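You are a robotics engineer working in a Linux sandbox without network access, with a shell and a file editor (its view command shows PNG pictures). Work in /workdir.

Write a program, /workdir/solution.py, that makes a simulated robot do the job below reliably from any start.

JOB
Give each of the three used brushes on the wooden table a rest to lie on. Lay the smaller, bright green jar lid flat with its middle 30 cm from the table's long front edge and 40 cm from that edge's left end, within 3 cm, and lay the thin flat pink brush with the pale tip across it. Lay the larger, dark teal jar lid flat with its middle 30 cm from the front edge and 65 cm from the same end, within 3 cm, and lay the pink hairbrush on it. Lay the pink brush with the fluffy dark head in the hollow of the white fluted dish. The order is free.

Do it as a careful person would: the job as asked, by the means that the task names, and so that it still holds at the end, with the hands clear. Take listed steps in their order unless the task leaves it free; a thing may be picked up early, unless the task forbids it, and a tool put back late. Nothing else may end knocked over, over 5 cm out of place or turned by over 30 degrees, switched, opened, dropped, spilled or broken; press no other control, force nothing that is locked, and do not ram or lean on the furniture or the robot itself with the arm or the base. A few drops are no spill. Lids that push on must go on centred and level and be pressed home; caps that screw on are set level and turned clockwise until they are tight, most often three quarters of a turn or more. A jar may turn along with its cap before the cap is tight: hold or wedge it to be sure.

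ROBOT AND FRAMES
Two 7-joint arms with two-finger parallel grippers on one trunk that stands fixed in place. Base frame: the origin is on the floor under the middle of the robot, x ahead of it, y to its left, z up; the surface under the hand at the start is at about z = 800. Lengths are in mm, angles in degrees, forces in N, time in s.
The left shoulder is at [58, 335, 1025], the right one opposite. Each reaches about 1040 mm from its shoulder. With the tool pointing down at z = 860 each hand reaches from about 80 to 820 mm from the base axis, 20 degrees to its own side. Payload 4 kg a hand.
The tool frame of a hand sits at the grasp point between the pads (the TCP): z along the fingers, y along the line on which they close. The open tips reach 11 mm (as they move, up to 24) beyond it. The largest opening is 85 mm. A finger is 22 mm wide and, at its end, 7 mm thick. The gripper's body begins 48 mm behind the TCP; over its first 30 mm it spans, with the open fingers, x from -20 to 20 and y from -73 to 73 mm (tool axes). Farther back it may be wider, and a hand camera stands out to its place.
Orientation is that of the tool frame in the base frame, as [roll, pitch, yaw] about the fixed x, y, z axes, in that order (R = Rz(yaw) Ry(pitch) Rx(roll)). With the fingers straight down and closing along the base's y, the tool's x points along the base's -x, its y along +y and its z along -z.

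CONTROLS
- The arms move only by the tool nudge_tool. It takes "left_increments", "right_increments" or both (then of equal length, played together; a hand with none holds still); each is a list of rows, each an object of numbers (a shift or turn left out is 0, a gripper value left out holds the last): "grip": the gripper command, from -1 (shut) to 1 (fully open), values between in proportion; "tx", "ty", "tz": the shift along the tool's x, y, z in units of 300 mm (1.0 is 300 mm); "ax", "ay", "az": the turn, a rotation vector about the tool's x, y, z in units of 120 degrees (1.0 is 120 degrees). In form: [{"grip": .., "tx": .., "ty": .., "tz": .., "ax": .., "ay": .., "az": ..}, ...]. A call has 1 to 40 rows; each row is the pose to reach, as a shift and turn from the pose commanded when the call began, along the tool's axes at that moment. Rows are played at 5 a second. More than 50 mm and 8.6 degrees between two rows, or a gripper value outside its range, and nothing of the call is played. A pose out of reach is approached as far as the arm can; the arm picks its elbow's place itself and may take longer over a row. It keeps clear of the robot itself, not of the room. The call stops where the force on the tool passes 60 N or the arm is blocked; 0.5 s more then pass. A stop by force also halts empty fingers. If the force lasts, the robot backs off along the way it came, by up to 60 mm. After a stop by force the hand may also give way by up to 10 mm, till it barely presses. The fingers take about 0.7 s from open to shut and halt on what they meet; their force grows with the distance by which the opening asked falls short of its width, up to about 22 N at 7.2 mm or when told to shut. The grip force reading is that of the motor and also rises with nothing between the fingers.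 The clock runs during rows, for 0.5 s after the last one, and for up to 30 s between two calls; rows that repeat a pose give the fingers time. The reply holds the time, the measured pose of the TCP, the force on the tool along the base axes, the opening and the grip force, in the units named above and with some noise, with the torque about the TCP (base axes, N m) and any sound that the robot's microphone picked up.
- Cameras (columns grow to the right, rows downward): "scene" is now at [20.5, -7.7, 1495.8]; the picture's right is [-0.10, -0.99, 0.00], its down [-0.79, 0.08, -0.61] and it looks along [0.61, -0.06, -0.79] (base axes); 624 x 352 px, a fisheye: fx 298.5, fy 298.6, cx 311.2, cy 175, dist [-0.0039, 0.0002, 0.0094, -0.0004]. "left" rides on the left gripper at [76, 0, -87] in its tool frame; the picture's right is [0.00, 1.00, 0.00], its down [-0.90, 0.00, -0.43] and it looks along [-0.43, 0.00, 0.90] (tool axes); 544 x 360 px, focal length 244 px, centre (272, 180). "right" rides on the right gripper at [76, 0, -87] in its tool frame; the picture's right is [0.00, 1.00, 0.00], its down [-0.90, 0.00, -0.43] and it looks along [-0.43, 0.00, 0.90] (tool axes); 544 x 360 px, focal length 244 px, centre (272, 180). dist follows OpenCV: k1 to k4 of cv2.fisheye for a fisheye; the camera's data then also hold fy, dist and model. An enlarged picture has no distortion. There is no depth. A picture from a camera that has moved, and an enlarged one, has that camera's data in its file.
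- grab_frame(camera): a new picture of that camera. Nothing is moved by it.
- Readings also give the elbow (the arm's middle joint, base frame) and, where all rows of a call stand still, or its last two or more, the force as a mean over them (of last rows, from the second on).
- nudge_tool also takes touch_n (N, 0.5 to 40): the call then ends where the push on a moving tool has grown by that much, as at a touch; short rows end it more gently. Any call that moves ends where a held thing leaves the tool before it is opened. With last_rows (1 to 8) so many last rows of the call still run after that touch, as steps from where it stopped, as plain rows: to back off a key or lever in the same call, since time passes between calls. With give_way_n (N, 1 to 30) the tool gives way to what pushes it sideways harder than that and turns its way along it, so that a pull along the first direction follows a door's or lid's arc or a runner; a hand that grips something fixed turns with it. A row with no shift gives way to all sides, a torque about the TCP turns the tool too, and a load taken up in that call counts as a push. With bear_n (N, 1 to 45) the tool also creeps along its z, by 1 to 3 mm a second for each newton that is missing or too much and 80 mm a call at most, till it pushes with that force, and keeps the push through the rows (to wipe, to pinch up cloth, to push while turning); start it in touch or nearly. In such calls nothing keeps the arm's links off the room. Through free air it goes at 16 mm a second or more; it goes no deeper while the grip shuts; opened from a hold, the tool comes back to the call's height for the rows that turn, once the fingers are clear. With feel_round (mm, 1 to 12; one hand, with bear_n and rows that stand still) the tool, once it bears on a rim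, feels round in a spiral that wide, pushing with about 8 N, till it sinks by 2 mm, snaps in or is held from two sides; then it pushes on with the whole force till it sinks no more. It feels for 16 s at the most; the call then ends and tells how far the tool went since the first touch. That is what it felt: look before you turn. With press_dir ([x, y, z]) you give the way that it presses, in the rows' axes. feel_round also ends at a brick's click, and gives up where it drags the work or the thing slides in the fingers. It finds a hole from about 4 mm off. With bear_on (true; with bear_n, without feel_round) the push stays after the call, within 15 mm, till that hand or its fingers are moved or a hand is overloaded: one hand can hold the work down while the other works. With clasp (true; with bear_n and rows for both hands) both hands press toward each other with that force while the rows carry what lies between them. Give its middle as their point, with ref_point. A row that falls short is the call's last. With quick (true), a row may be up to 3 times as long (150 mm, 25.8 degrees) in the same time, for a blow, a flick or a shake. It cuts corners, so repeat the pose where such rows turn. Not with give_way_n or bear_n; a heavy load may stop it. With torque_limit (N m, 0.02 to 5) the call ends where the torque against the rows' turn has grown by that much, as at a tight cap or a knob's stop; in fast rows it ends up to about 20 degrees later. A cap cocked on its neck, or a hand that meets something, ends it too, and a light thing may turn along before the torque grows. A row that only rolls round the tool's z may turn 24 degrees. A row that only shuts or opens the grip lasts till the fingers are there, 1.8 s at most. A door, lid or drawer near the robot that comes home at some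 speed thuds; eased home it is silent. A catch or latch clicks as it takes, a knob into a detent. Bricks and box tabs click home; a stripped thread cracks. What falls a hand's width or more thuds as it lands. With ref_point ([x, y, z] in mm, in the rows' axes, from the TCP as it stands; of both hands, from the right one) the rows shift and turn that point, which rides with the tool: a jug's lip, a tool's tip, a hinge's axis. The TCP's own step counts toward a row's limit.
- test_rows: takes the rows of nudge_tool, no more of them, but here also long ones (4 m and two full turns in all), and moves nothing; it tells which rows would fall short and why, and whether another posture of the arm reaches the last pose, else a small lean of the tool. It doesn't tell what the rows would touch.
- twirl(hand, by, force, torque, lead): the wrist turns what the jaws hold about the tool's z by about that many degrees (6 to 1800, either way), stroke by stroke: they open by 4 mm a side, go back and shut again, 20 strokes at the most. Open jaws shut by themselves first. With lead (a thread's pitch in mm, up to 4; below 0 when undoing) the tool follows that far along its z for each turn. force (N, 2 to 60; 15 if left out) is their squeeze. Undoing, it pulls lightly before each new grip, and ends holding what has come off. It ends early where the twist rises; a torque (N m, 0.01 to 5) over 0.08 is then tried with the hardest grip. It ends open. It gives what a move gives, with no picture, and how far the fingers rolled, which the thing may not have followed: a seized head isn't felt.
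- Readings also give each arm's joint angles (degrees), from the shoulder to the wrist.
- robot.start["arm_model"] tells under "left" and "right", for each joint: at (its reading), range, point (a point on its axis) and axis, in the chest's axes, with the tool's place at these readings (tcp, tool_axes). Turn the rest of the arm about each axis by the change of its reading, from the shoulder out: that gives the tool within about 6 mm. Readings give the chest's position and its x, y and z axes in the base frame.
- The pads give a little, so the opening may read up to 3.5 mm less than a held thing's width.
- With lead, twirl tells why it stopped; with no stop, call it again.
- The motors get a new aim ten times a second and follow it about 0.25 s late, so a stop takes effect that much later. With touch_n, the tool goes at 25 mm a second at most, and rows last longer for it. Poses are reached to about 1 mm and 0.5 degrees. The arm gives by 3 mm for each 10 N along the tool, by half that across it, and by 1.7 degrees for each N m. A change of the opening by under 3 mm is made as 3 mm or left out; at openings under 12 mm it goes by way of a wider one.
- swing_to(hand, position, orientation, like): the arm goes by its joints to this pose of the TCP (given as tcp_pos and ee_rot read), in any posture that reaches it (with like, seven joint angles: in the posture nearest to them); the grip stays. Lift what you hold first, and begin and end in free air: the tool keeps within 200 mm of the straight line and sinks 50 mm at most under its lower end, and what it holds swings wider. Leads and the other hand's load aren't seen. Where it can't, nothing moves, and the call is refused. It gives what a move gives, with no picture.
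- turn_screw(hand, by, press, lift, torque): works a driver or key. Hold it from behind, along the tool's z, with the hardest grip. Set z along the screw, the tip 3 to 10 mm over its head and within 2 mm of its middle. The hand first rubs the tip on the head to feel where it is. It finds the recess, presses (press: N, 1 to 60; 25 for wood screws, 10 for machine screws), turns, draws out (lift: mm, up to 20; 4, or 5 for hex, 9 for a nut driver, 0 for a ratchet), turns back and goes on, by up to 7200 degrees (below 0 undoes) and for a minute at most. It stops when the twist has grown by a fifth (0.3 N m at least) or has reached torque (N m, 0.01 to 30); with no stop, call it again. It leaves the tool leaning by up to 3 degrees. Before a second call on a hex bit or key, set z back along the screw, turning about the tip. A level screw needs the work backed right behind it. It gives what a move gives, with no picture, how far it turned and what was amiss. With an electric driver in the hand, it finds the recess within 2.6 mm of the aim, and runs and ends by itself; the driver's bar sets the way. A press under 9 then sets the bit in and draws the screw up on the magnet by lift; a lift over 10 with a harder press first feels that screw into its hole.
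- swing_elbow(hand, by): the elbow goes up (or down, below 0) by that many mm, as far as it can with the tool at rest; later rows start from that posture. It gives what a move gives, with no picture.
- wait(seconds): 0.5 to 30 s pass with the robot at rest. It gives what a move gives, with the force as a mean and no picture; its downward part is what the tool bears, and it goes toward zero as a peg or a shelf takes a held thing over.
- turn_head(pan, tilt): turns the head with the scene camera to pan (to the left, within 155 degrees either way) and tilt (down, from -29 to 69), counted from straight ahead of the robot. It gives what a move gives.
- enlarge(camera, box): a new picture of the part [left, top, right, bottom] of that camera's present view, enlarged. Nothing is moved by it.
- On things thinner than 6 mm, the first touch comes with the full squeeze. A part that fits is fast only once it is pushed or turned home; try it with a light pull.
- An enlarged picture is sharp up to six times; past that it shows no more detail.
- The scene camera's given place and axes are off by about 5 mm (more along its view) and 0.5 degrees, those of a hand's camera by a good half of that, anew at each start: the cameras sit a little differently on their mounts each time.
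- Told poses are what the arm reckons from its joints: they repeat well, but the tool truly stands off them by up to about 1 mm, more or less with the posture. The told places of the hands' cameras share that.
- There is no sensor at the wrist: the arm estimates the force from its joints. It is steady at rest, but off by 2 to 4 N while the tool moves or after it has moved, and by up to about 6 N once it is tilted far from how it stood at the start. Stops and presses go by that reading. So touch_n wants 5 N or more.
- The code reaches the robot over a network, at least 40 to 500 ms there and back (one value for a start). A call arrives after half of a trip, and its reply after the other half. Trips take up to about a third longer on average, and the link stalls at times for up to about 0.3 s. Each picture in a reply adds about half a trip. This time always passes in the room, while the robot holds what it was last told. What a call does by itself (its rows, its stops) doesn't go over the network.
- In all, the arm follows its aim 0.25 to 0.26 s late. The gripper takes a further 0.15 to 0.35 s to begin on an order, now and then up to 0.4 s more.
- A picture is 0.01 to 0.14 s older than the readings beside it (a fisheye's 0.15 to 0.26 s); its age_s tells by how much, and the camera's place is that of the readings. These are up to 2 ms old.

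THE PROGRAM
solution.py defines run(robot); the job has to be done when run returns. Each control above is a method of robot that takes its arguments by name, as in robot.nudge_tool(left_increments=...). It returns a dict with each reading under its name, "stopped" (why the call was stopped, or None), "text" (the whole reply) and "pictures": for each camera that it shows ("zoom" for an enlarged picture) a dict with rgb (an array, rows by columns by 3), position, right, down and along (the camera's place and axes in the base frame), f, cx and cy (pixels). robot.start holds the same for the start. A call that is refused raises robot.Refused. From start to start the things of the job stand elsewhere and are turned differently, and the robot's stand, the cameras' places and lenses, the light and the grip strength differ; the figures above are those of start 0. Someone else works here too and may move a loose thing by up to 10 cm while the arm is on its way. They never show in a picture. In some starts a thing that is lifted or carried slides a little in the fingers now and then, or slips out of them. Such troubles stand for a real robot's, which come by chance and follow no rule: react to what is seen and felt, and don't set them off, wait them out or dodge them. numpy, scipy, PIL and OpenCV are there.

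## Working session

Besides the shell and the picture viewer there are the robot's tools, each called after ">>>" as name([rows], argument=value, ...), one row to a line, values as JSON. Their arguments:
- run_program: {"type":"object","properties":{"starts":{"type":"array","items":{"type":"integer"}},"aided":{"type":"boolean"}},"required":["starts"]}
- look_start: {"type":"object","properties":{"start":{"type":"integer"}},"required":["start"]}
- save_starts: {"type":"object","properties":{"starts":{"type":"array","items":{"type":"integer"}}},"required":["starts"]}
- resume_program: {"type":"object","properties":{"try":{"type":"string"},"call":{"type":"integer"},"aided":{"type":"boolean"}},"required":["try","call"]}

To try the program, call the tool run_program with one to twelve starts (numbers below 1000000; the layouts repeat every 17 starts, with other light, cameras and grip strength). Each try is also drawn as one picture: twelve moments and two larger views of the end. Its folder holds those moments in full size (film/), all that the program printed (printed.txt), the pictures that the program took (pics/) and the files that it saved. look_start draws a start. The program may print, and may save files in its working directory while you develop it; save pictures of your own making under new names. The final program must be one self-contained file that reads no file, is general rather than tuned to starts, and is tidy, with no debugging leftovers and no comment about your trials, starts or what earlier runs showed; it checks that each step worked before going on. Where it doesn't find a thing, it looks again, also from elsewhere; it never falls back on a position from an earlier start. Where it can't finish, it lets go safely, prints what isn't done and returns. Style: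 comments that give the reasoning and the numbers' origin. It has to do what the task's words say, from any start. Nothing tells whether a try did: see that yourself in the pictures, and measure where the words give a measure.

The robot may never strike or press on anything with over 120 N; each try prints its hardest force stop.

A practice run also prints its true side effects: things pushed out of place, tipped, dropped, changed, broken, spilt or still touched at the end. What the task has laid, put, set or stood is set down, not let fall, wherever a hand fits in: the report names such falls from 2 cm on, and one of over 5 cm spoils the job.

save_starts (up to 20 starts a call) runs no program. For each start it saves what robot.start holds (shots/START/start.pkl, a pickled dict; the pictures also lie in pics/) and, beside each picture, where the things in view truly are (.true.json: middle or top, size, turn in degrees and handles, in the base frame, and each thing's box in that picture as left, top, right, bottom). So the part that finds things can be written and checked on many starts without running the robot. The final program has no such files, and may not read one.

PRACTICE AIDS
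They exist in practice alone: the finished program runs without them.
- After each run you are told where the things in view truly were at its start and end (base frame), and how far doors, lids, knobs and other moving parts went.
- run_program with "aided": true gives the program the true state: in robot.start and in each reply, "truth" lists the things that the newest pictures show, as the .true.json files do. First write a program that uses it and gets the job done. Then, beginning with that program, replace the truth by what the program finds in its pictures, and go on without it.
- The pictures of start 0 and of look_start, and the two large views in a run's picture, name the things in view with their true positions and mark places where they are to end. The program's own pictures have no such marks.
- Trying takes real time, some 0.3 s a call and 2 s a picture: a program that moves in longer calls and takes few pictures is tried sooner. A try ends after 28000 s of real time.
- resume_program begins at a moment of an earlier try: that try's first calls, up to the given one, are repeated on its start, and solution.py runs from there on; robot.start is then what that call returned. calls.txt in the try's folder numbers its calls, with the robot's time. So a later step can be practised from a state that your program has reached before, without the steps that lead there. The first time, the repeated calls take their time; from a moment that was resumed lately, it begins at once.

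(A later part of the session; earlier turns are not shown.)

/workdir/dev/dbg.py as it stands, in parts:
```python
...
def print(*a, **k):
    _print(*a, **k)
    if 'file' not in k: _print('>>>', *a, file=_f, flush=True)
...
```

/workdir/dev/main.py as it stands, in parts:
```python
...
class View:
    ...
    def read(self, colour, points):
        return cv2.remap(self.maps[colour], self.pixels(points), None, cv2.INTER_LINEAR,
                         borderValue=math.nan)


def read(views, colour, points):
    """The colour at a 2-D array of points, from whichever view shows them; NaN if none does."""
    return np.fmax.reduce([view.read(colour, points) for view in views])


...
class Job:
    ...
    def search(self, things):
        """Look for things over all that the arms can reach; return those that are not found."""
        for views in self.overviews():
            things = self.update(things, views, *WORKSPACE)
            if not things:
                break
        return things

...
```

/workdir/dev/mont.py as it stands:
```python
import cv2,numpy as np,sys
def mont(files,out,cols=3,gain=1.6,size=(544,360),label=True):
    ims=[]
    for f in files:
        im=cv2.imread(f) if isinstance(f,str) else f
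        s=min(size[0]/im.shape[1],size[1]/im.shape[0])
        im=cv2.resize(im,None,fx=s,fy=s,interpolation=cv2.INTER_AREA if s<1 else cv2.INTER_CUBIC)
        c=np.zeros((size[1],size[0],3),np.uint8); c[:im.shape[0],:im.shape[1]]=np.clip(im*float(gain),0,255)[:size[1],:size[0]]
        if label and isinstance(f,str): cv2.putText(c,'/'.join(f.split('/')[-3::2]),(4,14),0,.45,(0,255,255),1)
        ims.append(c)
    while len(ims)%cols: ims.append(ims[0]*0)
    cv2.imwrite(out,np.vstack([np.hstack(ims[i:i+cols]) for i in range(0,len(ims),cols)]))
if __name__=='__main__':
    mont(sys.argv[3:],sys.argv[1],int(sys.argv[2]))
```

```bash
cd /workdir; cut -c1-170 runs/011_start103/debug.txt | sed -e 's/\[-\?180.0, -\?0.0, /[/' | sed -n 14,175p
```

```text
7 grab_frame left
      fit table's front left corner reach 45 h 0 [370.8, 547.0, -0.2] moved 26 q 0.92 seen 0.68
8 t19 left 11  [350.1, 601.6, 1060.1] [-60.0] F [-0.3, -2.6, 1.2] w 85.2 0.0 j [9.0, -2.0, 106.0] 
9 t23 right 13  [761.4, -312.4, 900.3] [-180.0, -5.0, 47.0] F [1.0, -0.4, -0.2] w 85.2 0.0 j [-36.0, 29.0, 38.0] 
10 grab_frame right
      fit teal lid reach 160 h 0 [770.8, -335.8, 0.0] moved 24 q 0.99 seen 1.00
11 t24 right 4  [770.2, -336.9, 899.5] [180.0, -5.0, 30.0] F [0.3, 2.2, -1.3] w 85.2 0.0 j [-33.0, 27.0, 23.0] 
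12 t29 right 18 7 [769.1, -336.2, 818.0] [180.0, -5.0, 30.0] F [0.3, 0.1, -1.7] w 85.2 0.1 j [-34.0, 30.0, 20.0] 
13 grab_frame right
      fit teal lid reach 160 h 0 [770.2, -336.2, 0.0] moved 1 q 0.99 seen 1.00
14 t31 right 2  [769.2, -336.3, 818.3] [180.0, -5.0, 30.0] F [0.2, 0.2, -1.7] w 71.2 31.9 j [-34.0, 30.0, 20.0] 
15 t32 right 2  [769.0, -336.5, 830.5] [180.0, -5.0, 30.0] F [0.9, -0.2, -1.0] w 71.2 31.5 j [-34.0, 29.0, 21.0] 
16 t33 right 4  [749.3, -289.7, 829.8] [180.0, -5.0, 30.0] F [0.3, 0.3, -0.9] w 71.2 31.9 j [-33.0, 29.0, 15.0] 
17 t35 right 4  [729.8, -243.3, 830.8] [-180.0, -5.0, 30.0] F [-0.2, 0.0, -0.7] w 71.2 31.4 j [-34.0, 30.0, 9.0] 
18 t36 right 4  [710.8, -196.3, 829.1] [180.0, -5.0, 30.0] F [0.6, 0.8, -1.3] w 71.2 31.9 j [-33.0, 30.0, 3.0] 
19 t38 right 4  [690.1, -149.1, 830.5] [180.0, -5.0, 30.0] F [0.1, 0.1, -2.3] w 71.2 31.5 j [-33.0, 30.0, -2.0] 
20 t39 right 4  [670.5, -103.8, 830.0] [180.0, -5.0, 30.0] F [0.9, -0.9, -1.6] w 71.2 31.5 j [-32.0, 29.0, -7.0] 
21 grab_frame right
      fit teal lid reach 30 h 12 [671.2, -103.6, -0.0] moved 1 q 0.96 seen 0.75
22 t40 right 2  [671.3, -102.2, 830.2] [-180.0, -5.0, 30.0] F [0.8, -1.2, -1.1] w 71.2 31.9 j [-32.0, 29.0, -6.0] 
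23 t41 right 3 7 [671.1, -102.5, 822.8] [180.0, -4.0, 30.0] F [0.1, -0.9, -1.5] w 71.2 31.8 j [-33.0, 31.0, -7.0] 
24 t43 right 7 5 [671.5, -102.3, 818.4] [180.0, -5.0, 30.0] F [0.2, 0.0, -1.0] w 71.2 31.9 j [-33.0, 31.0, -7.0] stopped in row 7 (right hand): the force on the tool chan
25 t45 right 2  [671.5, -102.3, 818.4] [180.0, -5.0, 30.0] F [0.3, 0.2, -1.7] w 85.2 0.2 j [-33.0, 31.0, -7.0] 
26 t46 right 6  [672.0, -102.0, 900.2] [180.0, -5.0, 30.0] F [-0.4, 0.8, -1.1] w 85.2 0.0 j [-34.0, 28.0, -5.0] 
27 t48 right 2  [671.1, -102.4, 899.3] [30.0] F [0.2, -0.2, 0.1] w 85.2 0.1 j [-33.0, 27.0, -3.0] 
28 grab_frame right
      fit teal lid reach 160 h 0 [673.1, -102.0, -0.0] moved 1 q 0.91 seen 1.00
29 t50 right 9  [535.7, -41.7, 901.0] [90.0] F [1.1, 0.2, -0.9] w 85.2 0.1 j [-47.0, 36.0, 34.0] 
30 grab_frame right
      fit hairbrush reach 160 h 0 [585.8, -8.8, 279.7] moved 51 q 0.88 seen 0.74
      fit teal lid reach 20 h 0 [674.3, -101.0, -0.0] moved 2 q 0.85 seen 0.60
31 t52 right 3  [588.9, -30.1, 899.5] [100.0] F [0.8, 0.7, -1.3] w 85.2 0.0 j [-47.0, 38.0, 49.0] 
32 grab_frame right
      fit hairbrush reach 160 h 0 [585.2, -9.0, 279.2] moved 1 q 0.84 seen 0.90
      fit teal lid reach 20 h 0 [672.8, -101.2, -0.0] moved 2 q 0.91 seen 0.62
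      fit fluffy brush reach 20 h 0 [430.5, -84.0, 269.8] moved 15 q 0.65 seen 0.80
33 t54 right 2  [589.0, -30.3, 900.8] [99.0] F [0.5, 0.6, -0.9] w 85.2 0.1 j [-47.0, 38.0, 48.0] 
34 t58 right 18 7 [589.4, -30.8, 819.2] [99.0] F [0.3, 1.1, -0.2] w 85.2 0.0 j [-45.0, 42.0, 45.0] 
35 grab_frame right
      fit hairbrush reach 160 h 0 [584.8, -8.5, 279.2] moved 1 q 0.82 seen 0.63
36 t61 right 2  [589.7, -30.7, 819.7] [99.0] F [0.2, 1.0, -0.3] w 62.4 32.1 j [-45.0, 42.0, 45.0] 
37 t62 right 3  [589.4, -31.4, 841.8] [99.0] F [0.1, 0.4, -1.5] w 62.4 31.5 j [-46.0, 40.0, 46.0] 
38 t64 right 4  [631.9, -69.9, 841.2] [99.0] F [-0.2, 0.7, -1.6] w 62.4 32.1 j [-45.0, 40.0, 53.0] 
39 t65 right 4  [673.5, -109.2, 840.6] [99.0] F [-0.5, -0.2, -1.6] w 62.4 31.7 j [-46.0, 42.0, 60.0] 
40 grab_frame right
      fit hairbrush reach 30 h 21 [670.0, -87.2, 279.8] moved 0 q 0.87 seen 0.35
      fit teal lid reach 160 h 0 [672.8, -101.7, -0.0] moved 0 q 0.40 seen 0.85
41 t66 right 2  [674.8, -109.3, 841.6] [99.0] F [-0.3, 0.3, -1.6] w 62.4 31.2 j [-46.0, 42.0, 60.0] 
42 t68 right 3 7 [674.6, -109.3, 834.6] [99.0] F [1.2, 0.5, -1.1] w 62.4 32.0 j [-46.0, 42.0, 60.0] 
43 t70 right 14 5 [675.2, -109.3, 829.1] [99.0] F [1.7, 0.2, -0.3] w 62.4 32.0 j [-46.0, 42.0, 60.0] stopped in row 8 (right hand): the force on the tool cha
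44 t71 right 2  [675.2, -109.3, 829.1] [99.0] F [1.9, 0.3, -0.7] w 85.2 0.0 j [-46.0, 42.0, 60.0] 
45 t73 right 5  [674.0, -109.5, 900.0] [99.0] F [1.0, -0.2, -1.8] w 85.2 0.0 j [-46.0, 39.0, 63.0] 
46 t74 right 2  [675.6, -109.8, 900.0] [99.0] F [0.8, -0.3, -1.4] w 85.2 0.1 j [-46.0, 39.0, 63.0] 
47 grab_frame right
      fit teal lid reach 160 h 0 [672.3, -100.7, -0.0] moved 1 q 0.35 seen 1.00
      fit hairbrush reach 160 h 10 [671.6, -87.6, 279.9] moved 0 q 0.84 seen 0.89
48 t78 right 16  [490.5, -462.4, 1019.4] [-16.0] F [0.7, 0.8, 0.1] w 85.2 0.1 j [-28.0, 11.0, -9.0] 
49 grab_frame right
      fit dish reach 160 h 0 [493.5, -488.0, 0.0] moved 26 q 0.52 seen 0.83
50 t80 right 2  [490.9, -461.6, 1019.9] [-16.0] F [0.6, 0.6, -0.2] w 85.2 0.1 j [-28.0, 12.0, -10.0] 
51 grab_frame right
      fit dish reach 160 h 0 [493.5, -487.8, 0.0] moved 26 q 0.52 seen 0.83
52 t83 right 14  [490.6, -462.1, 900.2] [84.0] F [0.4, 0.6, -0.5] w 85.2 0.1 j [-50.0, 33.0, 71.0] 
53 grab_frame right
      fit dish reach 160 h 0 [494.8, -490.2, 0.0] moved 29 q 0.62 seen 0.52
54 t87 right 14  [490.7, -461.8, 899.5] [-16.0] F [0.8, 1.0, -0.2] w 85.2 0.1 j [-24.0, 14.0, -12.0] 
55 t90 right 14  [490.8, -462.2, 900.1] [-116.0] F [0.5, -0.1, -1.5] w 85.2 0.0 j [3.0, -2.0, -98.0] 
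56 grab_frame right
      fit dish reach 160 h 0 [494.8, -487.8, 0.0] moved 26 q 0.70 seen 0.57
57 t94 right 13  [420.7, -531.1, 980.7] [-28.0] F [0.5, 0.2, -2.3] w 85.2 0.0 j [-17.0, 6.0, -5.0] 
58 t97 right 13  [350.2, -600.7, 1059.6] [60.0] F [1.0, 0.3, -1.3] w 85.2 0.0 j [-31.0, 8.0, 95.0] 
59 turn_head {'pan': 0, 'tilt': 55}
60 enlarge scene
61 enlarge scene
      fit dish reach 750 h 0 [491.0, -461.8, 0.0] moved 466 q 0.53 seen 1.00
62 t102 right 11  [491.3, -460.7, 900.9] [-16.0] F [0.0, 0.9, -1.2] w 85.2 0.0 j [-17.0, 10.0, -8.0] 
63 grab_frame right
      fit dish reach 160 h 0 [493.0, -488.5, 0.0] moved 27 q 0.67 seen 0.57
64 t105 right 11  [430.5, -83.9, 898.4] [-90.0] F [-0.6, 0.8, 0.9] w 85.2 0.1 j [26.0, -15.0, -110.0] 
65 grab_frame right
      fit fluffy brush reach 160 h 0 [431.2, -84.0, 270.5] moved 1 q 0.83 seen 1.00
66 t107 right 2  [431.4, -83.9, 900.1] [-89.0] F [-0.3, -0.1, 0.0] w 43.5 0.1 j [26.0, -15.0, -108.0] 
67 t110 right 16 7 [431.1, -84.2, 825.4] [-90.0] F [0.7, 0.9, 0.0] w 43.5 0.1 j [23.0, -20.0, -105.0] 
68 grab_frame right
      fit fluffy brush reach 160 h 0 [431.0, -81.2, 270.7] moved 3 q 0.81 seen 0.93
69 t112 right 2  [431.2, -84.0, 825.9] [-90.0] F [0.7, 0.9, 0.1] w 13.9 32.2 j [23.0, -19.0, -105.0] 
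70 t114 right 2  [431.5, -84.3, 838.0] [-90.0] F [1.0, 1.1, -1.5] w 13.9 32.1 j [24.0, -19.0, -106.0] 
71 t115 right 4  [439.5, -137.9, 838.2] [-90.0] F [0.2, 0.0, -1.1] w 13.9 31.0 j [24.0, -18.0, -100.0] 
72 t116 right 4  [448.0, -191.7, 838.3] [-90.0] F [0.3, 0.8, -1.4] w 13.9 31.7 j [24.0, -18.0, -91.0] 
73 t118 right 4  [448.7, -192.7, 882.7] [-90.0] F [-0.2, 0.4, -0.9] w 13.9 31.0 j [26.0, -15.0, -94.0] 
74 t119 right 4  [456.6, -245.6, 883.1] [-90.0] F [0.3, -0.6, -1.4] w 13.9 31.4 j [26.0, -15.0, -86.0] 
75 t120 right 4  [465.8, -299.9, 882.4] [-90.0] F [0.7, 0.4, -1.6] w 13.9 31.2 j [27.0, -15.0, -78.0] 
76 t122 right 4  [473.8, -353.9, 882.8] [-90.0] F [-0.1, -0.3, -2.0] w 13.9 32.0 j [27.0, -16.0, -71.0] 
77 t124 right 4  [482.5, -407.5, 882.8] [-90.0] F [0.7, 1.7, -1.0] w 13.9 31.5 j [27.0, -16.0, -63.0] 
78 t125 right 4  [490.8, -461.7, 882.8] [-90.0] F [0.6, -2.2, -2.6] w 13.9 32.0 j [27.0, -17.0, -56.0] 
79 grab_frame right
      fit fluffy brush reach 30 h 57 [492.3, -459.7, 270.2] moved 2 q 0.69 seen 0.55
      fit dish reach 160 h 0 [488.0, -473.0, 0.0] moved 12 q 0.07 seen 0.40
80 t126 right 2  [490.9, -463.5, 883.7] [-90.0] F [1.0, -2.0, -2.6] w 13.9 31.5 j [27.0, -17.0, -56.0] 
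81 t129 right 11 7 [491.7, -465.8, 838.9] [-90.0] F [1.4, -1.9, 1.7] w 13.9 32.2 j [25.0, -20.0, -54.0] 
82 t130 right 13 5 [491.3, -465.7, 836.8] [-90.0] F [0.7, -0.9, -0.2] w 13.9 32.3 j [25.0, -20.0, -54.0] stopped in row 5 (right hand): the force on the tool
83 t132 right 2  [491.3, -463.6, 836.7] [-90.0] F [-0.2, 1.0, -0.7] w 44.4 0.0 j [25.0, -20.0, -54.0] 
84 t134 right 5  [490.9, -463.3, 899.9] [-90.0] F [-0.4, -0.4, -0.3] w 44.4 0.1 j [27.0, -16.0, -57.0] 
85 t135 right 2  [491.2, -463.8, 899.8] [-90.0] F [0.0, 0.4, -0.4] w 84.8 0.0 j [28.0, -16.0, -58.0] 
86 grab_frame right
      fit dish reach 160 h 0 [494.2, -488.0, 0.0] moved 26 q 0.58 seen 0.58
      fit fluffy brush reach 160 h 7 [492.1, -463.5, 270.9] moved 1 q 0.89 seen 1.00
87 t138 right 11  [491.3, -461.6, 1020.3] [-17.0] F [-0.6, -0.2, -1.5] w 84.8 0.0 j [12.0, -5.0, 5.0] 
88 grab_frame right
      fit dish reach 160 h 0 [493.2, -488.0, 0.0] moved 26 q 0.52 seen 0.83
      fit fluffy brush reach 20 h 7 [492.1, -466.0, 271.8] moved 2 q 0.82 seen 1.00
89 t142 right 14  [490.8, -462.0, 899.9] [84.0] F [0.2, 0.4, -1.5] w 84.8 0.0 j [-11.0, 7.0, 95.0] 
90 grab_frame right
      fit dish reach 160 h 0 [495.2, -489.8, 0.0] moved 28 q 0.62 seen 0.51
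      fit fluffy brush reach 20 h 7 [492.6, -468.2, 271.3] moved 2 q 0.76 seen 1.00
91 t146 right 14  [490.7, -461.7, 899.9] [-16.0] F [0.2, -0.4, -0.1] w 84.8 0.1 j [14.0, -8.0, 8.0] 
92 t149 right 14  [491.1, -461.6, 900.2] [-116.0] F [0.0, -0.6, -0.2] w 84.8 0.0 j [41.0, -24.0, -76.0] 
93 grab_frame right
      fit dish reach 160 h 0 [494.8, -487.2, 0.0] moved 26 q 0.69 seen 0.57
      fit fluffy brush reach 20 h 7 [492.1, -464.5, 270.0] moved 4 q 0.82 seen 1.00
94 t153 right 13  [420.2, -531.6, 980.2] [-28.0] F [0.8, -0.3, -0.4] w 84.8 0.1 j [23.0, -8.0, 10.0] 
95 t156 right 12  [349.9, -599.0, 1060.0] [60.0] F [0.3, -0.1, -0.5] w 84.8 0.0 j [13.0, -2.0, 105.0] 
96 turn_head {'pan': 0, 'tilt': 55}
97 enlarge scene
98 enlarge scene
      fit dish reach 750 h 0 [491.5, -461.0, 0.0] moved 465 q 0.52 seen 1.00
99 t160 right 11  [491.0, -460.2, 900.1] [-16.0] F [0.0, 0.2, -1.1] w 84.8 0.0 j [21.0, -12.0, 12.0] 
100 grab_frame right
      fit dish reach 160 h 0 [494.0, -488.5, 0.0] moved 28 q 0.67 seen 0.57
      fit fluffy brush reach 20 h 7 [491.1, -466.5, 272.2] moved 2 q 0.79 seen 1.00
101 t163 right 11  [349.4, -599.9, 1060.4] [60.0] F [-0.1, 0.0, -1.4] w 84.8 0.1 j [13.0, -3.0, 106.0] 
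102 t167 left 12  [573.6, 227.2, 900.2] [-57.0] F [-0.1, 1.9, 0.0] w 85.2 0.0 j [-3.0, 2.0, 44.0] 
103 grab_frame left
      fit green lid reach 160 h 0 [580.0, 214.8, 0.0] moved 15 q 0.97 seen 1.00
      fit flat brush reach 20 h 0 [455.0, 161.2, 104.0] moved 14 q 0.85 seen 0.80
104 t168 left 2  [579.6, 215.5, 899.2] [-58.0] F [-0.7, 0.6, 1.4] w 85.2 0.0 j [-3.0, 2.0, 44.0] 
105 t172 left 18 7 [580.9, 214.6, 817.6] [-58.0] F [-1.1, -0.2, 2.5] w 85.2 0.0 j [-3.0, 3.0, 43.0] 
106 grab_frame left
      fit green lid reach 160 h 0 [580.5, 214.0, 0.0] moved 1 q 0.97 seen 1.00
107 t174 left 2  [580.5, 214.7, 818.0] [-58.0] F [-0.8, -0.3, 1.0] w 70.7 31.9 j [-3.0, 3.0, 43.0] 
108 t175 left 2  [580.4, 214.9, 829.3] [-58.0] F [-0.7, 1.7, -0.1] w 70.7 32.1 j [-3.0, 3.0, 43.0] 
109 t177 left 4  [626.0, 180.5, 828.5] [-58.0] F [-2.4, -1.5, 1.2] w 70.7 31.5 j [-3.0, 3.0, 42.0] 
110 t178 left 4  [671.4, 147.6, 829.2] [-58.0] F [-0.8, 1.1, 1.6] w 70.7 32.0 j [-3.0, 2.0, 40.0] 
111 grab_frame left
      fit green lid reach 30 h 12 [671.9, 146.1, 0.2] moved 2 q 0.94 seen 0.75
112 t179 left 2  [671.5, 148.6, 829.5] [-58.0] F [0.3, 0.7, 0.9] w 70.7 32.1 j [-3.0, 3.0, 40.0] 
113 t181 left 3 7 [670.6, 148.8, 822.4] [-58.0] F [-0.2, 1.3, 2.1] w 70.7 32.2 j [-3.0, 2.0, 40.0] 
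114 t183 left 8 5 [671.4, 148.8, 818.0] [-58.0] F [0.3, 0.1, 3.0] w 70.7 31.8 j [-3.0, 3.0, 40.0] stopped in row 8 (left hand): the force on the tool change
115 t184 left 2  [671.4, 148.8, 818.0] [-58.0] F [0.5, 0.1, 2.4] w 84.8 0.0 j [-3.0, 3.0, 40.0] 
116 t186 left 6  [671.4, 148.8, 899.8] [-58.0] F [0.1, 0.1, -0.5] w 84.8 0.0 j [-3.0, 2.0, 40.0] 
117 t187 left 2  [671.4, 148.9, 899.4] [-58.0] F [0.0, 0.1, -0.5] w 84.8 0.1 j [-3.0, 2.0, 40.0] 
118 grab_frame left
      fit green lid reach 160 h 0 [672.0, 147.5, 0.2] moved 0 q 1.00 seen 1.00
119 t189 left 6  [454.3, 160.6, 900.9] [-76.0] F [1.2, -0.9, -0.3] w 84.8 0.1 j [-10.0, 6.0, 47.0] 
120 grab_frame left
      fit flat brush reach 160 h 0 [457.2, 161.5, 103.8] moved 2 q 0.99 seen 1.00
121 t191 left 2  [458.1, 161.9, 899.6] [-76.0] F [0.1, -1.5, 1.1] w 42.3 0.0 j [-10.0, 6.0, 48.0] 
122 t195 left 16 7 [457.1, 161.4, 826.0] [-76.0] F [0.4, -0.1, 0.6] w 42.3 0.0 j [-9.0, 7.0, 46.0] 
123 grab_frame left
      fit flat brush reach 160 h 0 [456.2, 163.2, 104.3] moved 2 q 0.97 seen 1.00
124 t197 left 2  [457.0, 161.5, 825.9] [-76.0] F [0.4, -0.2, 0.6] w 12.1 32.0 j [-9.0, 7.0, 46.0] 
125 t198 left 2  [457.1, 160.8, 838.2] [-76.0] F [0.0, -1.1, 1.7] w 12.1 32.2 j [-9.0, 8.0, 46.0] 
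```

View /workdir/runs/011_start103/film.png

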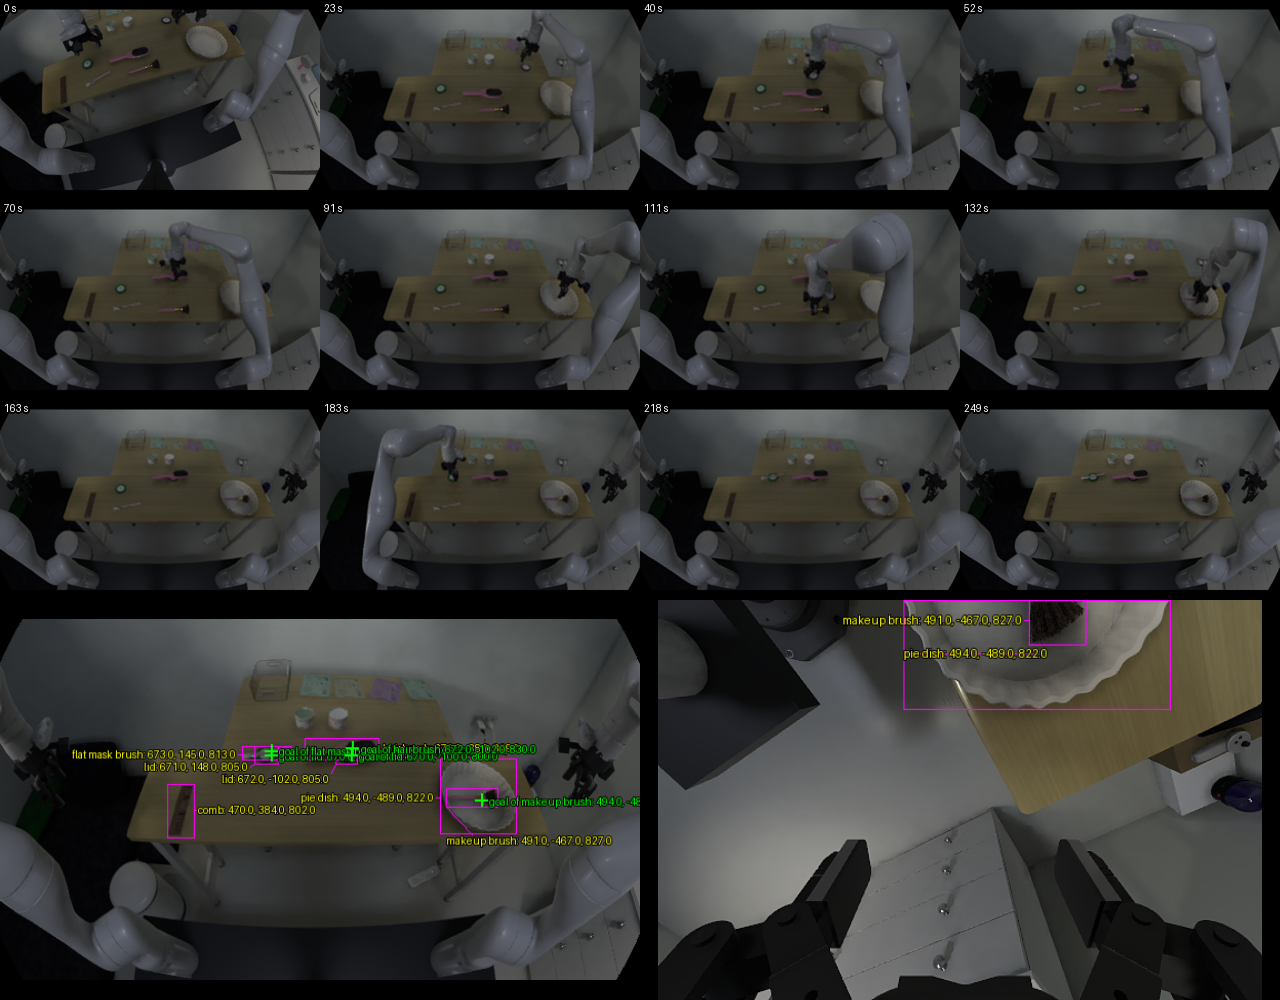

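```bash
cd /workdir; cat dev/util.py | head -60; cat dev/ev4.py; for d in runs/009* runs/010* runs/011*; do python3 - $d <<'E'
import sys,re
L=open(sys.argv[1]+'/debug.txt').read().split('\n')
out=[]
for name in ('teal lid','dish','green lid',"table's front left corner"):
    ps=[eval(re.search(r'(\[.*\])',l).group(1)) for l in L if l.startswith('      fit '+name+' reach') and 'reach 20 ' not in l][:2]
    out.append('(%3.0f,%3.0f)'%(ps[1][0]-ps[0][0],ps[1][1]-ps[0][1]))
print(sys.argv[1],*out, '%.1f'%(ps[0][2]),'%.1f'%(ps[1][2]))
E
done
```

```text
import cv2,numpy as np,json
def load(path):
    d=json.load(open(path[:-4]+'.json'))
    d={k:(np.array(v,float) if isinstance(v,list) else v) for k,v in d.items()}
    d['rgb']=cv2.imread(path)[:,:,::-1].copy()
    return d
def project(pic,P):
    d=np.asarray(P,float)-pic['position']
    x,y,z=d@pic['right'],d@pic['down'],d@pic['along']
    if pic.get('model')=='fisheye':
        r=np.hypot(x,y)+1e-9; t=np.arctan2(r,z); k=pic['dist']
        td=t*(1+k[0]*t**2+k[1]*t**4+k[2]*t**6+k[3]*t**8)
        return np.stack([pic['cx']+pic['f']*td*x/r,pic['cy']+pic['fy']*td*y/r],-1)
    z=np.where(z>1,z,1e-6)
    return np.stack([pic['cx']+pic['f']*x/z,pic['cy']+pic['f']*y/z],-1)
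def ortho(pic,c,half,z,res):
    xs=c[0]+np.arange(half[0],-half[0],-res); ys=c[1]+np.arange(half[1],-half[1],-res)
    X,Y=np.meshgrid(xs,ys,indexing='ij')
    uv=project(pic,np.stack([X,Y,np.full_like(X,z)],-1)).astype(np.float32)-0.5
    return cv2.remap(pic['rgb'],uv[...,0],uv[...,1],cv2.INTER_CUBIC)
def grid(im,c,half,res,step=20,gain=1.6):
    im=np.clip(im[:,:,::-1]*gain,0,255).astype(np.uint8).copy()
    for x in np.arange(np.ceil((c[0]-half[0])/step)*step,c[0]+half[0],step):
        r=int(round((c[0]+half[0]-x)/res)); cv2.line(im,(0,r),(12,r),(0,255,255)); cv2.putText(im,'%d'%x,(14,r+4),0,.35,(0,255,255))
        for y in np.arange(np.ceil((c[1]-half[1])/step)*step,c[1]+half[1],step):
            q=int(round((c[1]+half[1]-y)/res)); cv2.circle(im,(q,r),1,(255,255,0),-1)
    for y in np.arange(np.ceil((c[1]-half[1])/step)*step,c[1]+half[1],step):
        q=int(round((c[1]+half[1]-y)/res)); cv2.putText(im,'%d'%y,(q-10,12),0,.35,(0,255,255))
    return im
import glob,os
def dataset(pattern='../runs/00[45]_start*'):
    out=[]
    for d in sorted(glob.glob(pattern)):
        log=json.load(open(d+'/log.json'))
        corner=[e['corner'] for e in log if 'corner' in e]
        log=[e for e in log if 'cam' in e]
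        fs=[f for f in sorted(glob.glob(d+'/pics/*.png')) if not os.path.basename(f).startswith('000')]
        if len(fs)!=len(log): print('skip',d,len(fs),len(log)); continue
        for e,f in zip(log,fs): out.append(dict(e,file=f,run=d,corner=corner[0] if corner else None))
    return out
from ev import *
import collections
D=dataset(); cal=pickle.load(open('cal.pkl','rb')); rs=np.random.RandomState(0)
last={}; FP=collections.defaultdict(list); N=collections.Counter()
for e in D:
    for n,t in e['truth'].items(): last[e['run'],n]=t
    if e['cam']=='scene' or e['tag']=='corner': continue
    kind,n0=e['tag'].split()
    if kind not in('hover','left','over'): continue
    v=view(e,cal); t,R,w=hand(e)
    for n,th in TH.items():
        T=last[e['run'],n]; c=np.r_[T['centre'][:2],T['yaw']]; h=max(0,T['foot_top_z'][0]-800)
        far=M.distance(c,t)
        exp=c+rs.uniform(-1,1,3)*(12,12,2) if far<300 else np.r_[t[:2],rs.uniform(0,360)]
        p,q,s=M.fit(th,[v],exp,130,h if far<300 else 0)
        err=M.distance(p,c); N[n]+=1
        if err>8 and s>.25 and q>.2: FP[n].append((round(q,2),round(s,2),round(err),round(M.distance(p,exp)),e['file'][8:],e['tag']))
for n,a in FP.items():
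    print(n,len(a),N[n])
    for r in sorted(a,reverse=True)[:7]: print('   ',*r)
    b=[r for r in a if r[1]>.5]
    print('   seen>.5:',[r[:3] for r in sorted(b,reverse=True)[:5]])
runs/009_start0 (  7, -1) (  5, -2) (  5, -2) ( 12, -0) 0.0 -0.0
runs/010_start1 (  2, -3) (  3,-11) ( -4,  2) ( -2,  2) -0.4 -0.1
runs/010_start10 (  3, -4) (  3, -5) (  1, -5) (  8,-11) -0.1 0.5
runs/010_start13 (  2, -7) (  0, -8) ( -1, -4) (  4, -6) 0.0 0.3
runs/010_start14 (  4, 12) (  7,  9) ( -2,  7) ( -0,  4) -0.7 0.5
runs/010_start15 (-10,  2) ( -6,  4) ( -6, -1) ( -0, -1) 0.1 0.4
runs/010_start16 (-11, -4) ( -9, -3) ( -9, -6) (  1, -1) 0.0 0.2
runs/010_start2 (  8, -0) (  5, -2) (  8,  5) ( 15,  7) 0.0 0.1
runs/010_start3 ( 11,  3) (  8,  5) ( 12,  6) ( 25,  3) 0.2 0.2
runs/010_start4 (  7,  8) (  4,  4) (  1,  9) (  4, 10) -0.5 0.7
runs/010_start5 ( -8, -7) ( -7, -7) ( -7,-11) (  2,-14) 0.2 0.3
runs/010_start6 (  2,  4) ( -1,  4) ( -1,  6) ( -2,  5) 0.0 0.3
runs/010_start7 (  5,  6) (  4,  5) (  4,  4) ( 14,  1) -0.1 0.2
runs/011_start100 (  3, -4) ( -3, -4) ( 10,  4) ( 18, 11) 0.7 -0.1
runs/011_start101 (  2, -5) (  0, -4) (  6, -0) ( 15,  6) 0.5 -0.1
runs/011_start102 ( 15, -6) ( 11, -7) ( 13,  2) ( 18,  4) 0.3 0.0
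runs/011_start103 (  8,-23) (  3,-26) (  6,-14) ( 18,-20) 0.4 -0.2
runs/011_start104 ( -4, -3) ( -4, -0) (  4, -4) ( 16, -2) 0.7 -0.1
runs/011_start105 (  8, -1) (  4,  1) (  8,  3) ( 14,  2) 0.0 0.2
runs/011_start106 ( -4,  0) ( -2,  1) ( -3, -4) (  6,-11) 0.0 0.9
runs/011_start107 ( -2, -5) ( -3, -4) (  1, -5) (  7, -4) 0.2 0.4
runs/011_start108 (-12,  9) (-11, 12) ( -4,  7) (  3,  3) 0.4 1.3
runs/011_start109 (  0,  9) ( -0,  9) (  6,  9) ( 18, 13) 0.1 0.2
runs/011_start110 ( 25, -8) ( 24,-15) ( 14,  3) ( 13,  2) -0.3 -0.0
runs/011_start111 (  4,  5) (  3,  5) (  5, -1) ( 18, -5) 0.0 -0.1
```

```bash
cd /workdir/dev; cat ev.py | head -40; time python3 ev4.py
```

```text
import sys,time,pickle,importlib
from util import *
import main as M
from scipy.spatial.transform import Rotation
TH=dict(green=M.GREEN_LID,teal=M.TEAL_LID,flat=M.FLAT_BRUSH,hair=M.HAIRBRUSH,fluffy=M.FLUFFY_BRUSH,dish=M.DISH)
CORN={0:(320,550),1:(370,550),2:(320,600),3:(320,550),4:(320,550),5:(320,550),6:(270,500),7:(320,600),8:(320,500),9:(320,550),11:(370,550),12:(320,500),13:(320,550),14:(320,550),15:(320,600)}
def hand(e):
    s=e['state']; c=e['cam']
    return np.array(s[c+'_tcp_pos']),Rotation.from_euler('xyz',s[c+'_ee_rot'],degrees=True).as_matrix(),s[c+'_gripper_width']
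def view(e,cal=None):
    p=load(e['file']); v=M.View(p)
    if e['cam']!='scene':
        t,R,w=hand(e)
        if cal: v.position-=R@cal.get((e['run'],e['cam']),np.zeros(3))
        for S in M.finger_solids(w): v.hide(S@R.T+t)
    return v
def calib(D,verbose=False):
    C={}
    for e in D:
        if e['cam']!='scene' and hand(e)[2]>84:
            C.setdefault((e['run'],e['cam']),[]).append(M.mount_error(M.View(load(e['file'])),*hand(e)[:2]))
    if verbose:
        for k,v in C.items(): print(k[0][-7:],k[1],sum(x is None for x in v),len(v),np.median([x for x in v if x is not None],axis=0).round(1),np.ptp([x for x in v if x is not None],axis=0).round(1))
    return {k:np.median([x for x in v if x is not None],axis=0) for k,v in C.items()}
if __name__=='__main__':
    D=dataset(); c=calib(D,True); pickle.dump(c,open('cal.pkl','wb')); print(np.mean(list(c.values()),0),np.std(list(c.values()),0))
flat 78 213
    0.62 0.26 164 168 005_start2/pics/061_right.png hover fluffy
    0.6 0.6 299 142 005_start12/pics/053_right.png over hair
    0.58 0.26 501 123 004_start0/pics/051_right.png over hair
    0.57 0.32 105 113 005_start2/pics/040_right.png hover hair
    0.57 0.26 125 136 005_start7/pics/061_right.png hover fluffy
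    0.53 0.33 153 147 005_start14/pics/060_right.png hover fluffy
    0.53 0.33 134 130 005_start16/pics/061_right.png hover fluffy
   seen>.5: [(np.float64(0.6), np.float64(0.6), 299), (np.float64(0.45), np.float64(0.52), 574), (np.float64(0.37), np.float64(0.51), 444), (np.float64(0.35), np.float64(0.53), 449), (np.float64(0.32), np.float64(0.61), 499)]
fluffy 72 213
    0.9 0.45 407 150 005_start16/pics/128_left.png left flat
    0.88 0.43 8 4 005_start9/pics/071_right.png over fluffy
    0.86 0.44 8 2 005_start16/pics/074_right.png over fluffy
    0.76 0.58 10 7 005_start2/pics/040_right.png hover hair
    0.75 0.52 13 12 005_start7/pics/074_right.png over fluffy
    0.71 0.27 94 91 005_start12/pics/039_right.png left teal
    0.66 0.3 90 94 005_start3/pics/036_right.png left teal
   seen>.5: [(np.float64(0.76), np.float64(0.58), 10), (np.float64(0.75), np.float64(0.52), 13), (np.float64(0.59), np.float64(0.7), 127), (np.float64(0.46), np.float64(0.8), 174), (np.float64(0.39), np.float64(0.8), 113)]
hair 27 213
    0.4 0.42 395 24 005_start16/pics/074_right.png over fluffy
    0.4 0.42 376 20 005_start6/pics/082_right.png over fluffy
    0.4 0.42 343 23 005_start2/pics/073_right.png over fluffy
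    0.4 0.41 406 23 005_start7/pics/074_right.png over fluffy
    0.4 0.41 343 22 005_start14/pics/072_right.png over fluffy
    0.39 0.42 364 24 005_start11/pics/072_right.png over fluffy
    0.38 0.41 350 24 005_start5/pics/074_right.png over fluffy
   seen>.5: [(np.float64(0.27), np.float64(0.74), 288), (np.float64(0.26), np.float64(0.75), 390), (np.float64(0.24), np.float64(0.75), 405), (np.float64(0.21), np.float64(0.59), 315)]
teal 12 213
    0.49 0.65 9 8 005_start8/pics/061_right.png hover fluffy
    0.23 1.0 409 1 005_start5/pics/088_left.png hover green
    0.22 1.0 410 3 005_start11/pics/085_left.png hover green
    0.22 1.0 410 2 005_start2/pics/087_left.png hover green
    0.22 1.0 409 1 004_start1/pics/086_left.png hover green
    0.22 1.0 409 1 004_start0/pics/087_left.png hover green
    0.21 1.0 410 2 005_start9/pics/084_left.png hover green
   seen>.5: [(np.float64(0.49), np.float64(0.65), 9), (np.float64(0.23), np.float64(1.0), 409), (np.float64(0.22), np.float64(1.0), 410), (np.float64(0.22), np.float64(1.0), 410), (np.float64(0.22), np.float64(1.0), 409)]
dish 17 213
    0.31 0.32 528 114 005_start6/pics/117_left.png hover flat
    0.3 0.32 501 147 004_start0/pics/127_left.png left flat
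    0.26 0.53 536 116 005_start2/pics/109_left.png hover flat
    0.25 0.44 517 88 005_start14/pics/113_left.png hover flat
    0.25 0.33 623 124 005_start12/pics/089_left.png hover green
    0.24 0.4 597 130 004_start1/pics/126_left.png left flat
    0.23 0.41 617 129 005_start8/pics/127_left.png left flat
   seen>.5: [(np.float64(0.26), np.float64(0.53), 536)]
real	2m0.774s
user	1m59.271s
sys	0m2.890s
```

```bash
cd /workdir; ls runs/011_start103/pics | head -60 | tr '\n' ' '; grep -h "fit dish reach 160" runs/01[01]*/debug.txt | awk '{print $(NF-2), $NF}' | sort | uniq -c | sort -k2 | head -30
```

```text
000_left.json 000_left.png 000_right.json 000_right.png 000_scene.json 000_scene.png 005_zoom.json 005_zoom.png 006_zoom.json 006_zoom.png 009_left.json 009_left.png 013_right.json 013_right.png 017_right.json 017_right.png 026_right.json 026_right.png 035_right.json 035_right.png 037_right.json 037_right.png 040_right.json 040_right.png 044_right.json 044_right.png 050_right.json 050_right.png 058_right.json 058_right.png 061_right.json 061_right.png 063_right.json 063_right.png 065_right.json 065_right.png 070_right.json 070_right.png 075_zoom.json 075_zoom.png 076_zoom.json 076_zoom.png 078_right.json 078_right.png 081_right.json 081_right.png 085_right.json 085_right.png 098_right.json 098_right.png 106_right.json 106_right.png 108_right.json 108_right.png 111_right.json 111_right.png 114_right.json 114_right.png 119_zoom.json 119_zoom.png       1 0.07 0.40
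      1 0.44 0.43
      1 0.50 0.42
      1 0.50 0.46
      1 0.52 0.44
      3 0.52 0.83
      2 0.53 0.83
      1 0.53 0.85
      1 0.53 0.93
      1 0.54 0.45
      1 0.55 0.87
      1 0.55 0.90
      1 0.56 0.83
      2 0.56 0.87
      1 0.56 0.88
      1 0.56 1.00
      1 0.57 0.88
      1 0.57 0.96
      1 0.58 0.44
      1 0.58 0.58
      1 0.59 0.45
      1 0.59 1.00
      1 0.60 0.43
      1 0.60 0.58
      1 0.60 1.00
      1 0.61 0.44
      1 0.61 0.47
      1 0.61 0.51
      1 0.61 0.99
      1 0.61 1.00
```

```bash
cd /workdir; python3 dev/mont.py pics/m1.png 3 runs/011_start103/pics/{061_right,098_right,106_right,005_zoom,006_zoom,044_right}.png
```

```text
(no output)
```

View /workdir/pics/m1.png

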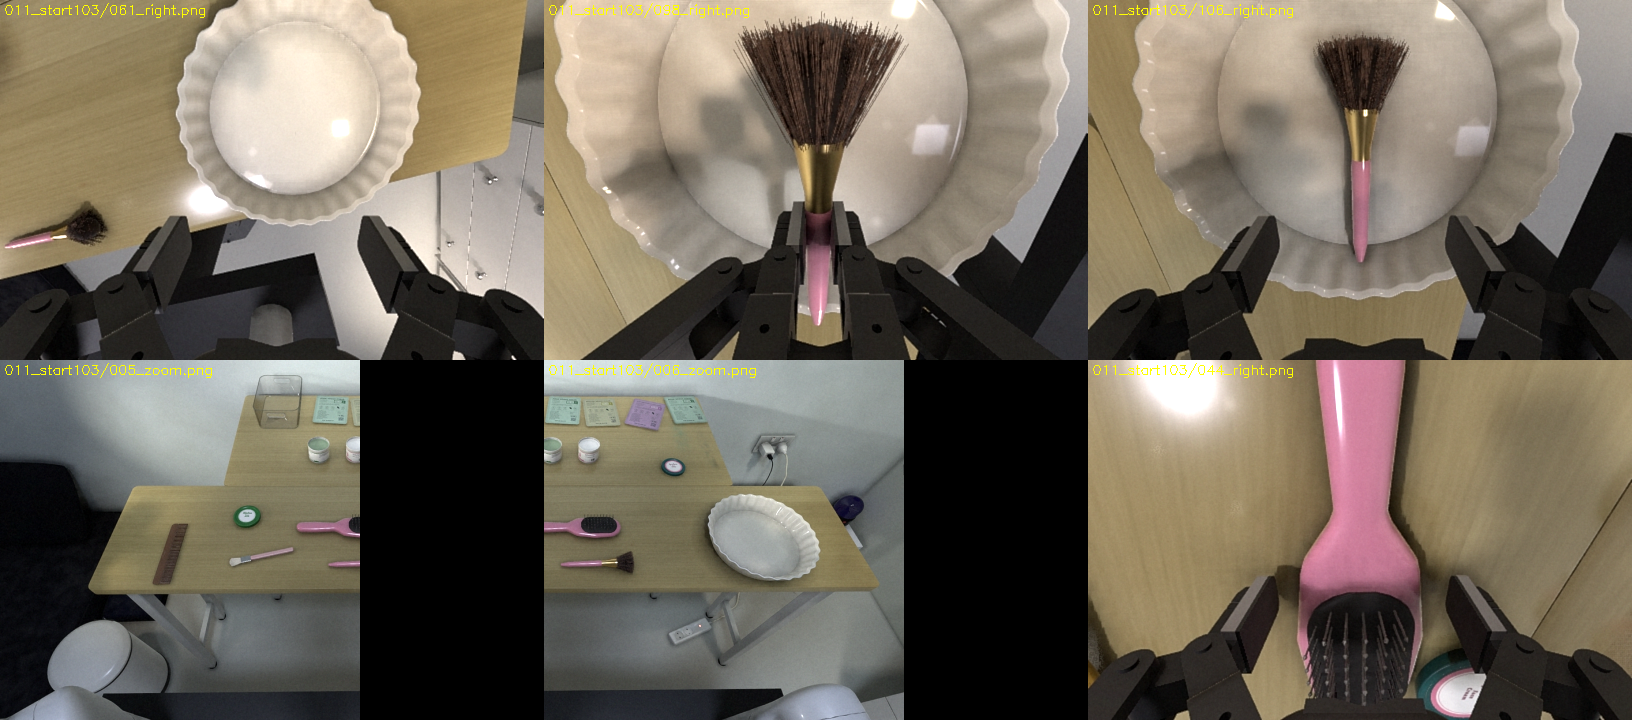

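```bash
cd /workdir/dev; cat > ev5.py <<'E'
import glob,cv2,numpy as np,math,sys,collections
def chans(f):
    rgb=cv2.imread(f)[:,:,::-1]
    log=np.log(cv2.GaussianBlur(np.asarray(rgb,np.float32),(0,0),0.8)+3)
    return log[...,0]-log[...,1],log[...,2]-log[...,1],log[...,1]
for d in sorted(glob.glob('../runs/01[01]_start*')):
    R=collections.defaultdict(list)
    for f in sorted(glob.glob(d+'/pics/*.png')):
        if '/000' in f: continue
        r,b,l=chans(f); w=(b<-0.2)&(r>-0.1)&(r<0.4)&(l>math.log(30))
        R[f.split('_')[-1][:-4]].append((np.median(r[w]),np.median(b[w]),np.median(l[w]),w.mean()))
    s=d[8:].ljust(14)
    for c in ('zoom','left','right'):
        a=np.array(R[c]); s+=' | %s r %.2f..%.2f b %.2f %.2f %.2f l %.1f..%.1f'%(c[0],a[:,0].min(),a[:,0].max(),a[:,1].min(),np.median(a[:,1]),a[:,1].max(),a[:,2].min(),a[:,2].max())
    print(s)
E
python3 ev5.py
```

```text
010_start1     | z r 0.07..0.07 b -0.30 -0.30 -0.30 l 4.3..4.4 | l r 0.04..0.05 b -0.29 -0.29 -0.26 l 4.2..4.4 | r r 0.03..0.05 b -0.28 -0.27 -0.24 l 4.0..4.5
010_start10    | z r 0.01..0.01 b -0.25 -0.25 -0.25 l 4.2..4.3 | l r 0.03..0.04 b -0.28 -0.28 -0.26 l 4.2..4.5 | r r 0.05..0.06 b -0.30 -0.28 -0.25 l 4.0..4.5
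010_start13    | z r 0.06..0.06 b -0.29 -0.29 -0.29 l 4.3..4.3 | l r 0.05..0.07 b -0.31 -0.30 -0.28 l 4.1..4.6 | r r 0.06..0.08 b -0.32 -0.29 -0.27 l 4.1..4.5
010_start14    | z r 0.05..0.05 b -0.27 -0.27 -0.27 l 4.5..4.5 | l r 0.07..0.07 b -0.31 -0.30 -0.29 l 4.3..4.4 | r r 0.04..0.06 b -0.31 -0.28 -0.25 l 3.8..4.3
010_start15    | z r 0.07..0.07 b -0.29 -0.28 -0.28 l 4.3..4.3 | l r 0.10..0.11 b -0.31 -0.30 -0.27 l 4.4..4.6 | r r 0.03..0.05 b -0.28 -0.25 -0.24 l 4.0..4.6
010_start16    | z r 0.09..0.09 b -0.29 -0.29 -0.29 l 4.4..4.4 | l r 0.08..0.09 b -0.32 -0.30 -0.28 l 4.3..4.5 | r r 0.08..0.09 b -0.32 -0.29 -0.26 l 4.0..4.4
010_start2     | z r 0.05..0.05 b -0.29 -0.29 -0.29 l 4.2..4.3 | l r 0.03..0.04 b -0.30 -0.29 -0.27 l 4.2..4.4 | r r 0.08..0.10 b -0.35 -0.30 -0.27 l 4.0..4.4
010_start3     | z r 0.03..0.03 b -0.26 -0.26 -0.26 l 4.2..4.3 | l r 0.08..0.08 b -0.30 -0.29 -0.27 l 4.3..4.6 | r r 0.08..0.10 b -0.32 -0.29 -0.27 l 4.3..4.6
010_start4     | z r 0.07..0.07 b -0.30 -0.30 -0.30 l 4.3..4.3 | l r 0.06..0.07 b -0.30 -0.29 -0.27 l 4.3..4.6 | r r 0.05..0.08 b -0.31 -0.28 -0.26 l 4.2..4.6
010_start5     | z r 0.08..0.08 b -0.29 -0.29 -0.28 l 4.4..4.4 | l r 0.03..0.04 b -0.28 -0.27 -0.25 l 4.1..4.4 | r r 0.05..0.07 b -0.34 -0.30 -0.28 l 4.1..4.4
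010_start6     | z r 0.08..0.09 b -0.31 -0.30 -0.30 l 4.4..4.5 | l r 0.09..0.10 b -0.35 -0.34 -0.33 l 4.1..4.5 | r r 0.03..0.06 b -0.32 -0.27 -0.24 l 4.0..4.5
010_start7     | z r 0.07..0.07 b -0.29 -0.29 -0.29 l 4.2..4.2 | l r 0.04..0.05 b -0.29 -0.29 -0.27 l 4.3..4.4 | r r 0.04..0.06 b -0.31 -0.30 -0.27 l 4.1..4.5
011_start100   | z r 0.05..0.05 b -0.31 -0.30 -0.30 l 4.2..4.2 | l r 0.03..0.04 b -0.28 -0.27 -0.25 l 4.3..4.6 | r r 0.06..0.07 b -0.30 -0.28 -0.27 l 3.9..4.5
011_start101   | z r 0.06..0.06 b -0.28 -0.27 -0.27 l 4.3..4.3 | l r 0.06..0.07 b -0.30 -0.29 -0.26 l 4.4..4.6 | r r 0.08..0.10 b -0.32 -0.29 -0.26 l 4.2..4.5
011_start102   | z r 0.04..0.04 b -0.27 -0.27 -0.27 l 4.3..4.3 | l r 0.02..0.03 b -0.27 -0.26 -0.25 l 4.2..4.5 | r r 0.00..0.03 b -0.27 -0.24 -0.22 l 4.0..4.4
011_start103   | z r 0.06..0.06 b -0.27 -0.27 -0.27 l 4.3..4.4 | l r 0.05..0.06 b -0.29 -0.28 -0.26 l 4.3..4.5 | r r 0.11..0.12 b -0.34 -0.32 -0.27 l 4.1..4.6
011_start104   | z r 0.09..0.09 b -0.28 -0.28 -0.28 l 4.3..4.3 | l r 0.02..0.03 b -0.30 -0.29 -0.27 l 4.3..4.6 | r r 0.02..0.05 b -0.31 -0.26 -0.25 l 4.0..4.4
011_start105   | z r 0.03..0.03 b -0.27 -0.26 -0.26 l 4.6..4.6 | l r 0.07..0.08 b -0.30 -0.29 -0.27 l 4.1..4.5 | r r 0.05..0.07 b -0.30 -0.27 -0.26 l 4.0..4.5
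011_start106   | z r 0.03..0.03 b -0.27 -0.27 -0.26 l 4.2..4.3 | l r 0.10..0.11 b -0.32 -0.31 -0.29 l 4.2..4.5 | r r 0.05..0.07 b -0.32 -0.29 -0.27 l 4.0..4.4
011_start107   | z r 0.07..0.07 b -0.28 -0.28 -0.28 l 4.2..4.3 | l r 0.04..0.05 b -0.28 -0.26 -0.24 l 4.2..4.5 | r r 0.01..0.03 b -0.29 -0.25 -0.24 l 4.0..4.4
011_start108   | z r 0.03..0.03 b -0.30 -0.29 -0.29 l 4.4..4.4 | l r 0.07..0.08 b -0.33 -0.33 -0.31 l 4.3..4.5 | r r 0.06..0.08 b -0.34 -0.29 -0.26 l 4.2..4.6
011_start109   | z r 0.07..0.07 b -0.28 -0.28 -0.27 l 4.2..4.2 | l r 0.08..0.09 b -0.31 -0.31 -0.29 l 4.3..4.5 | r r 0.06..0.08 b -0.30 -0.28 -0.26 l 4.2..4.6
011_start110   | z r 0.07..0.08 b -0.30 -0.29 -0.29 l 4.2..4.2 | l r 0.07..0.08 b -0.32 -0.31 -0.29 l 4.1..4.5 | r r -0.02..0.01 b -0.29 -0.24 -0.22 l 4.0..4.5
011_start111   | z r 0.07..0.07 b -0.27 -0.27 -0.26 l 4.3..4.3 | l r 0.11..0.12 b -0.32 -0.31 -0.31 l 4.2..4.5 | r r 0.02..0.05 b -0.25 -0.21 -0.21 l 3.9..4.5
```

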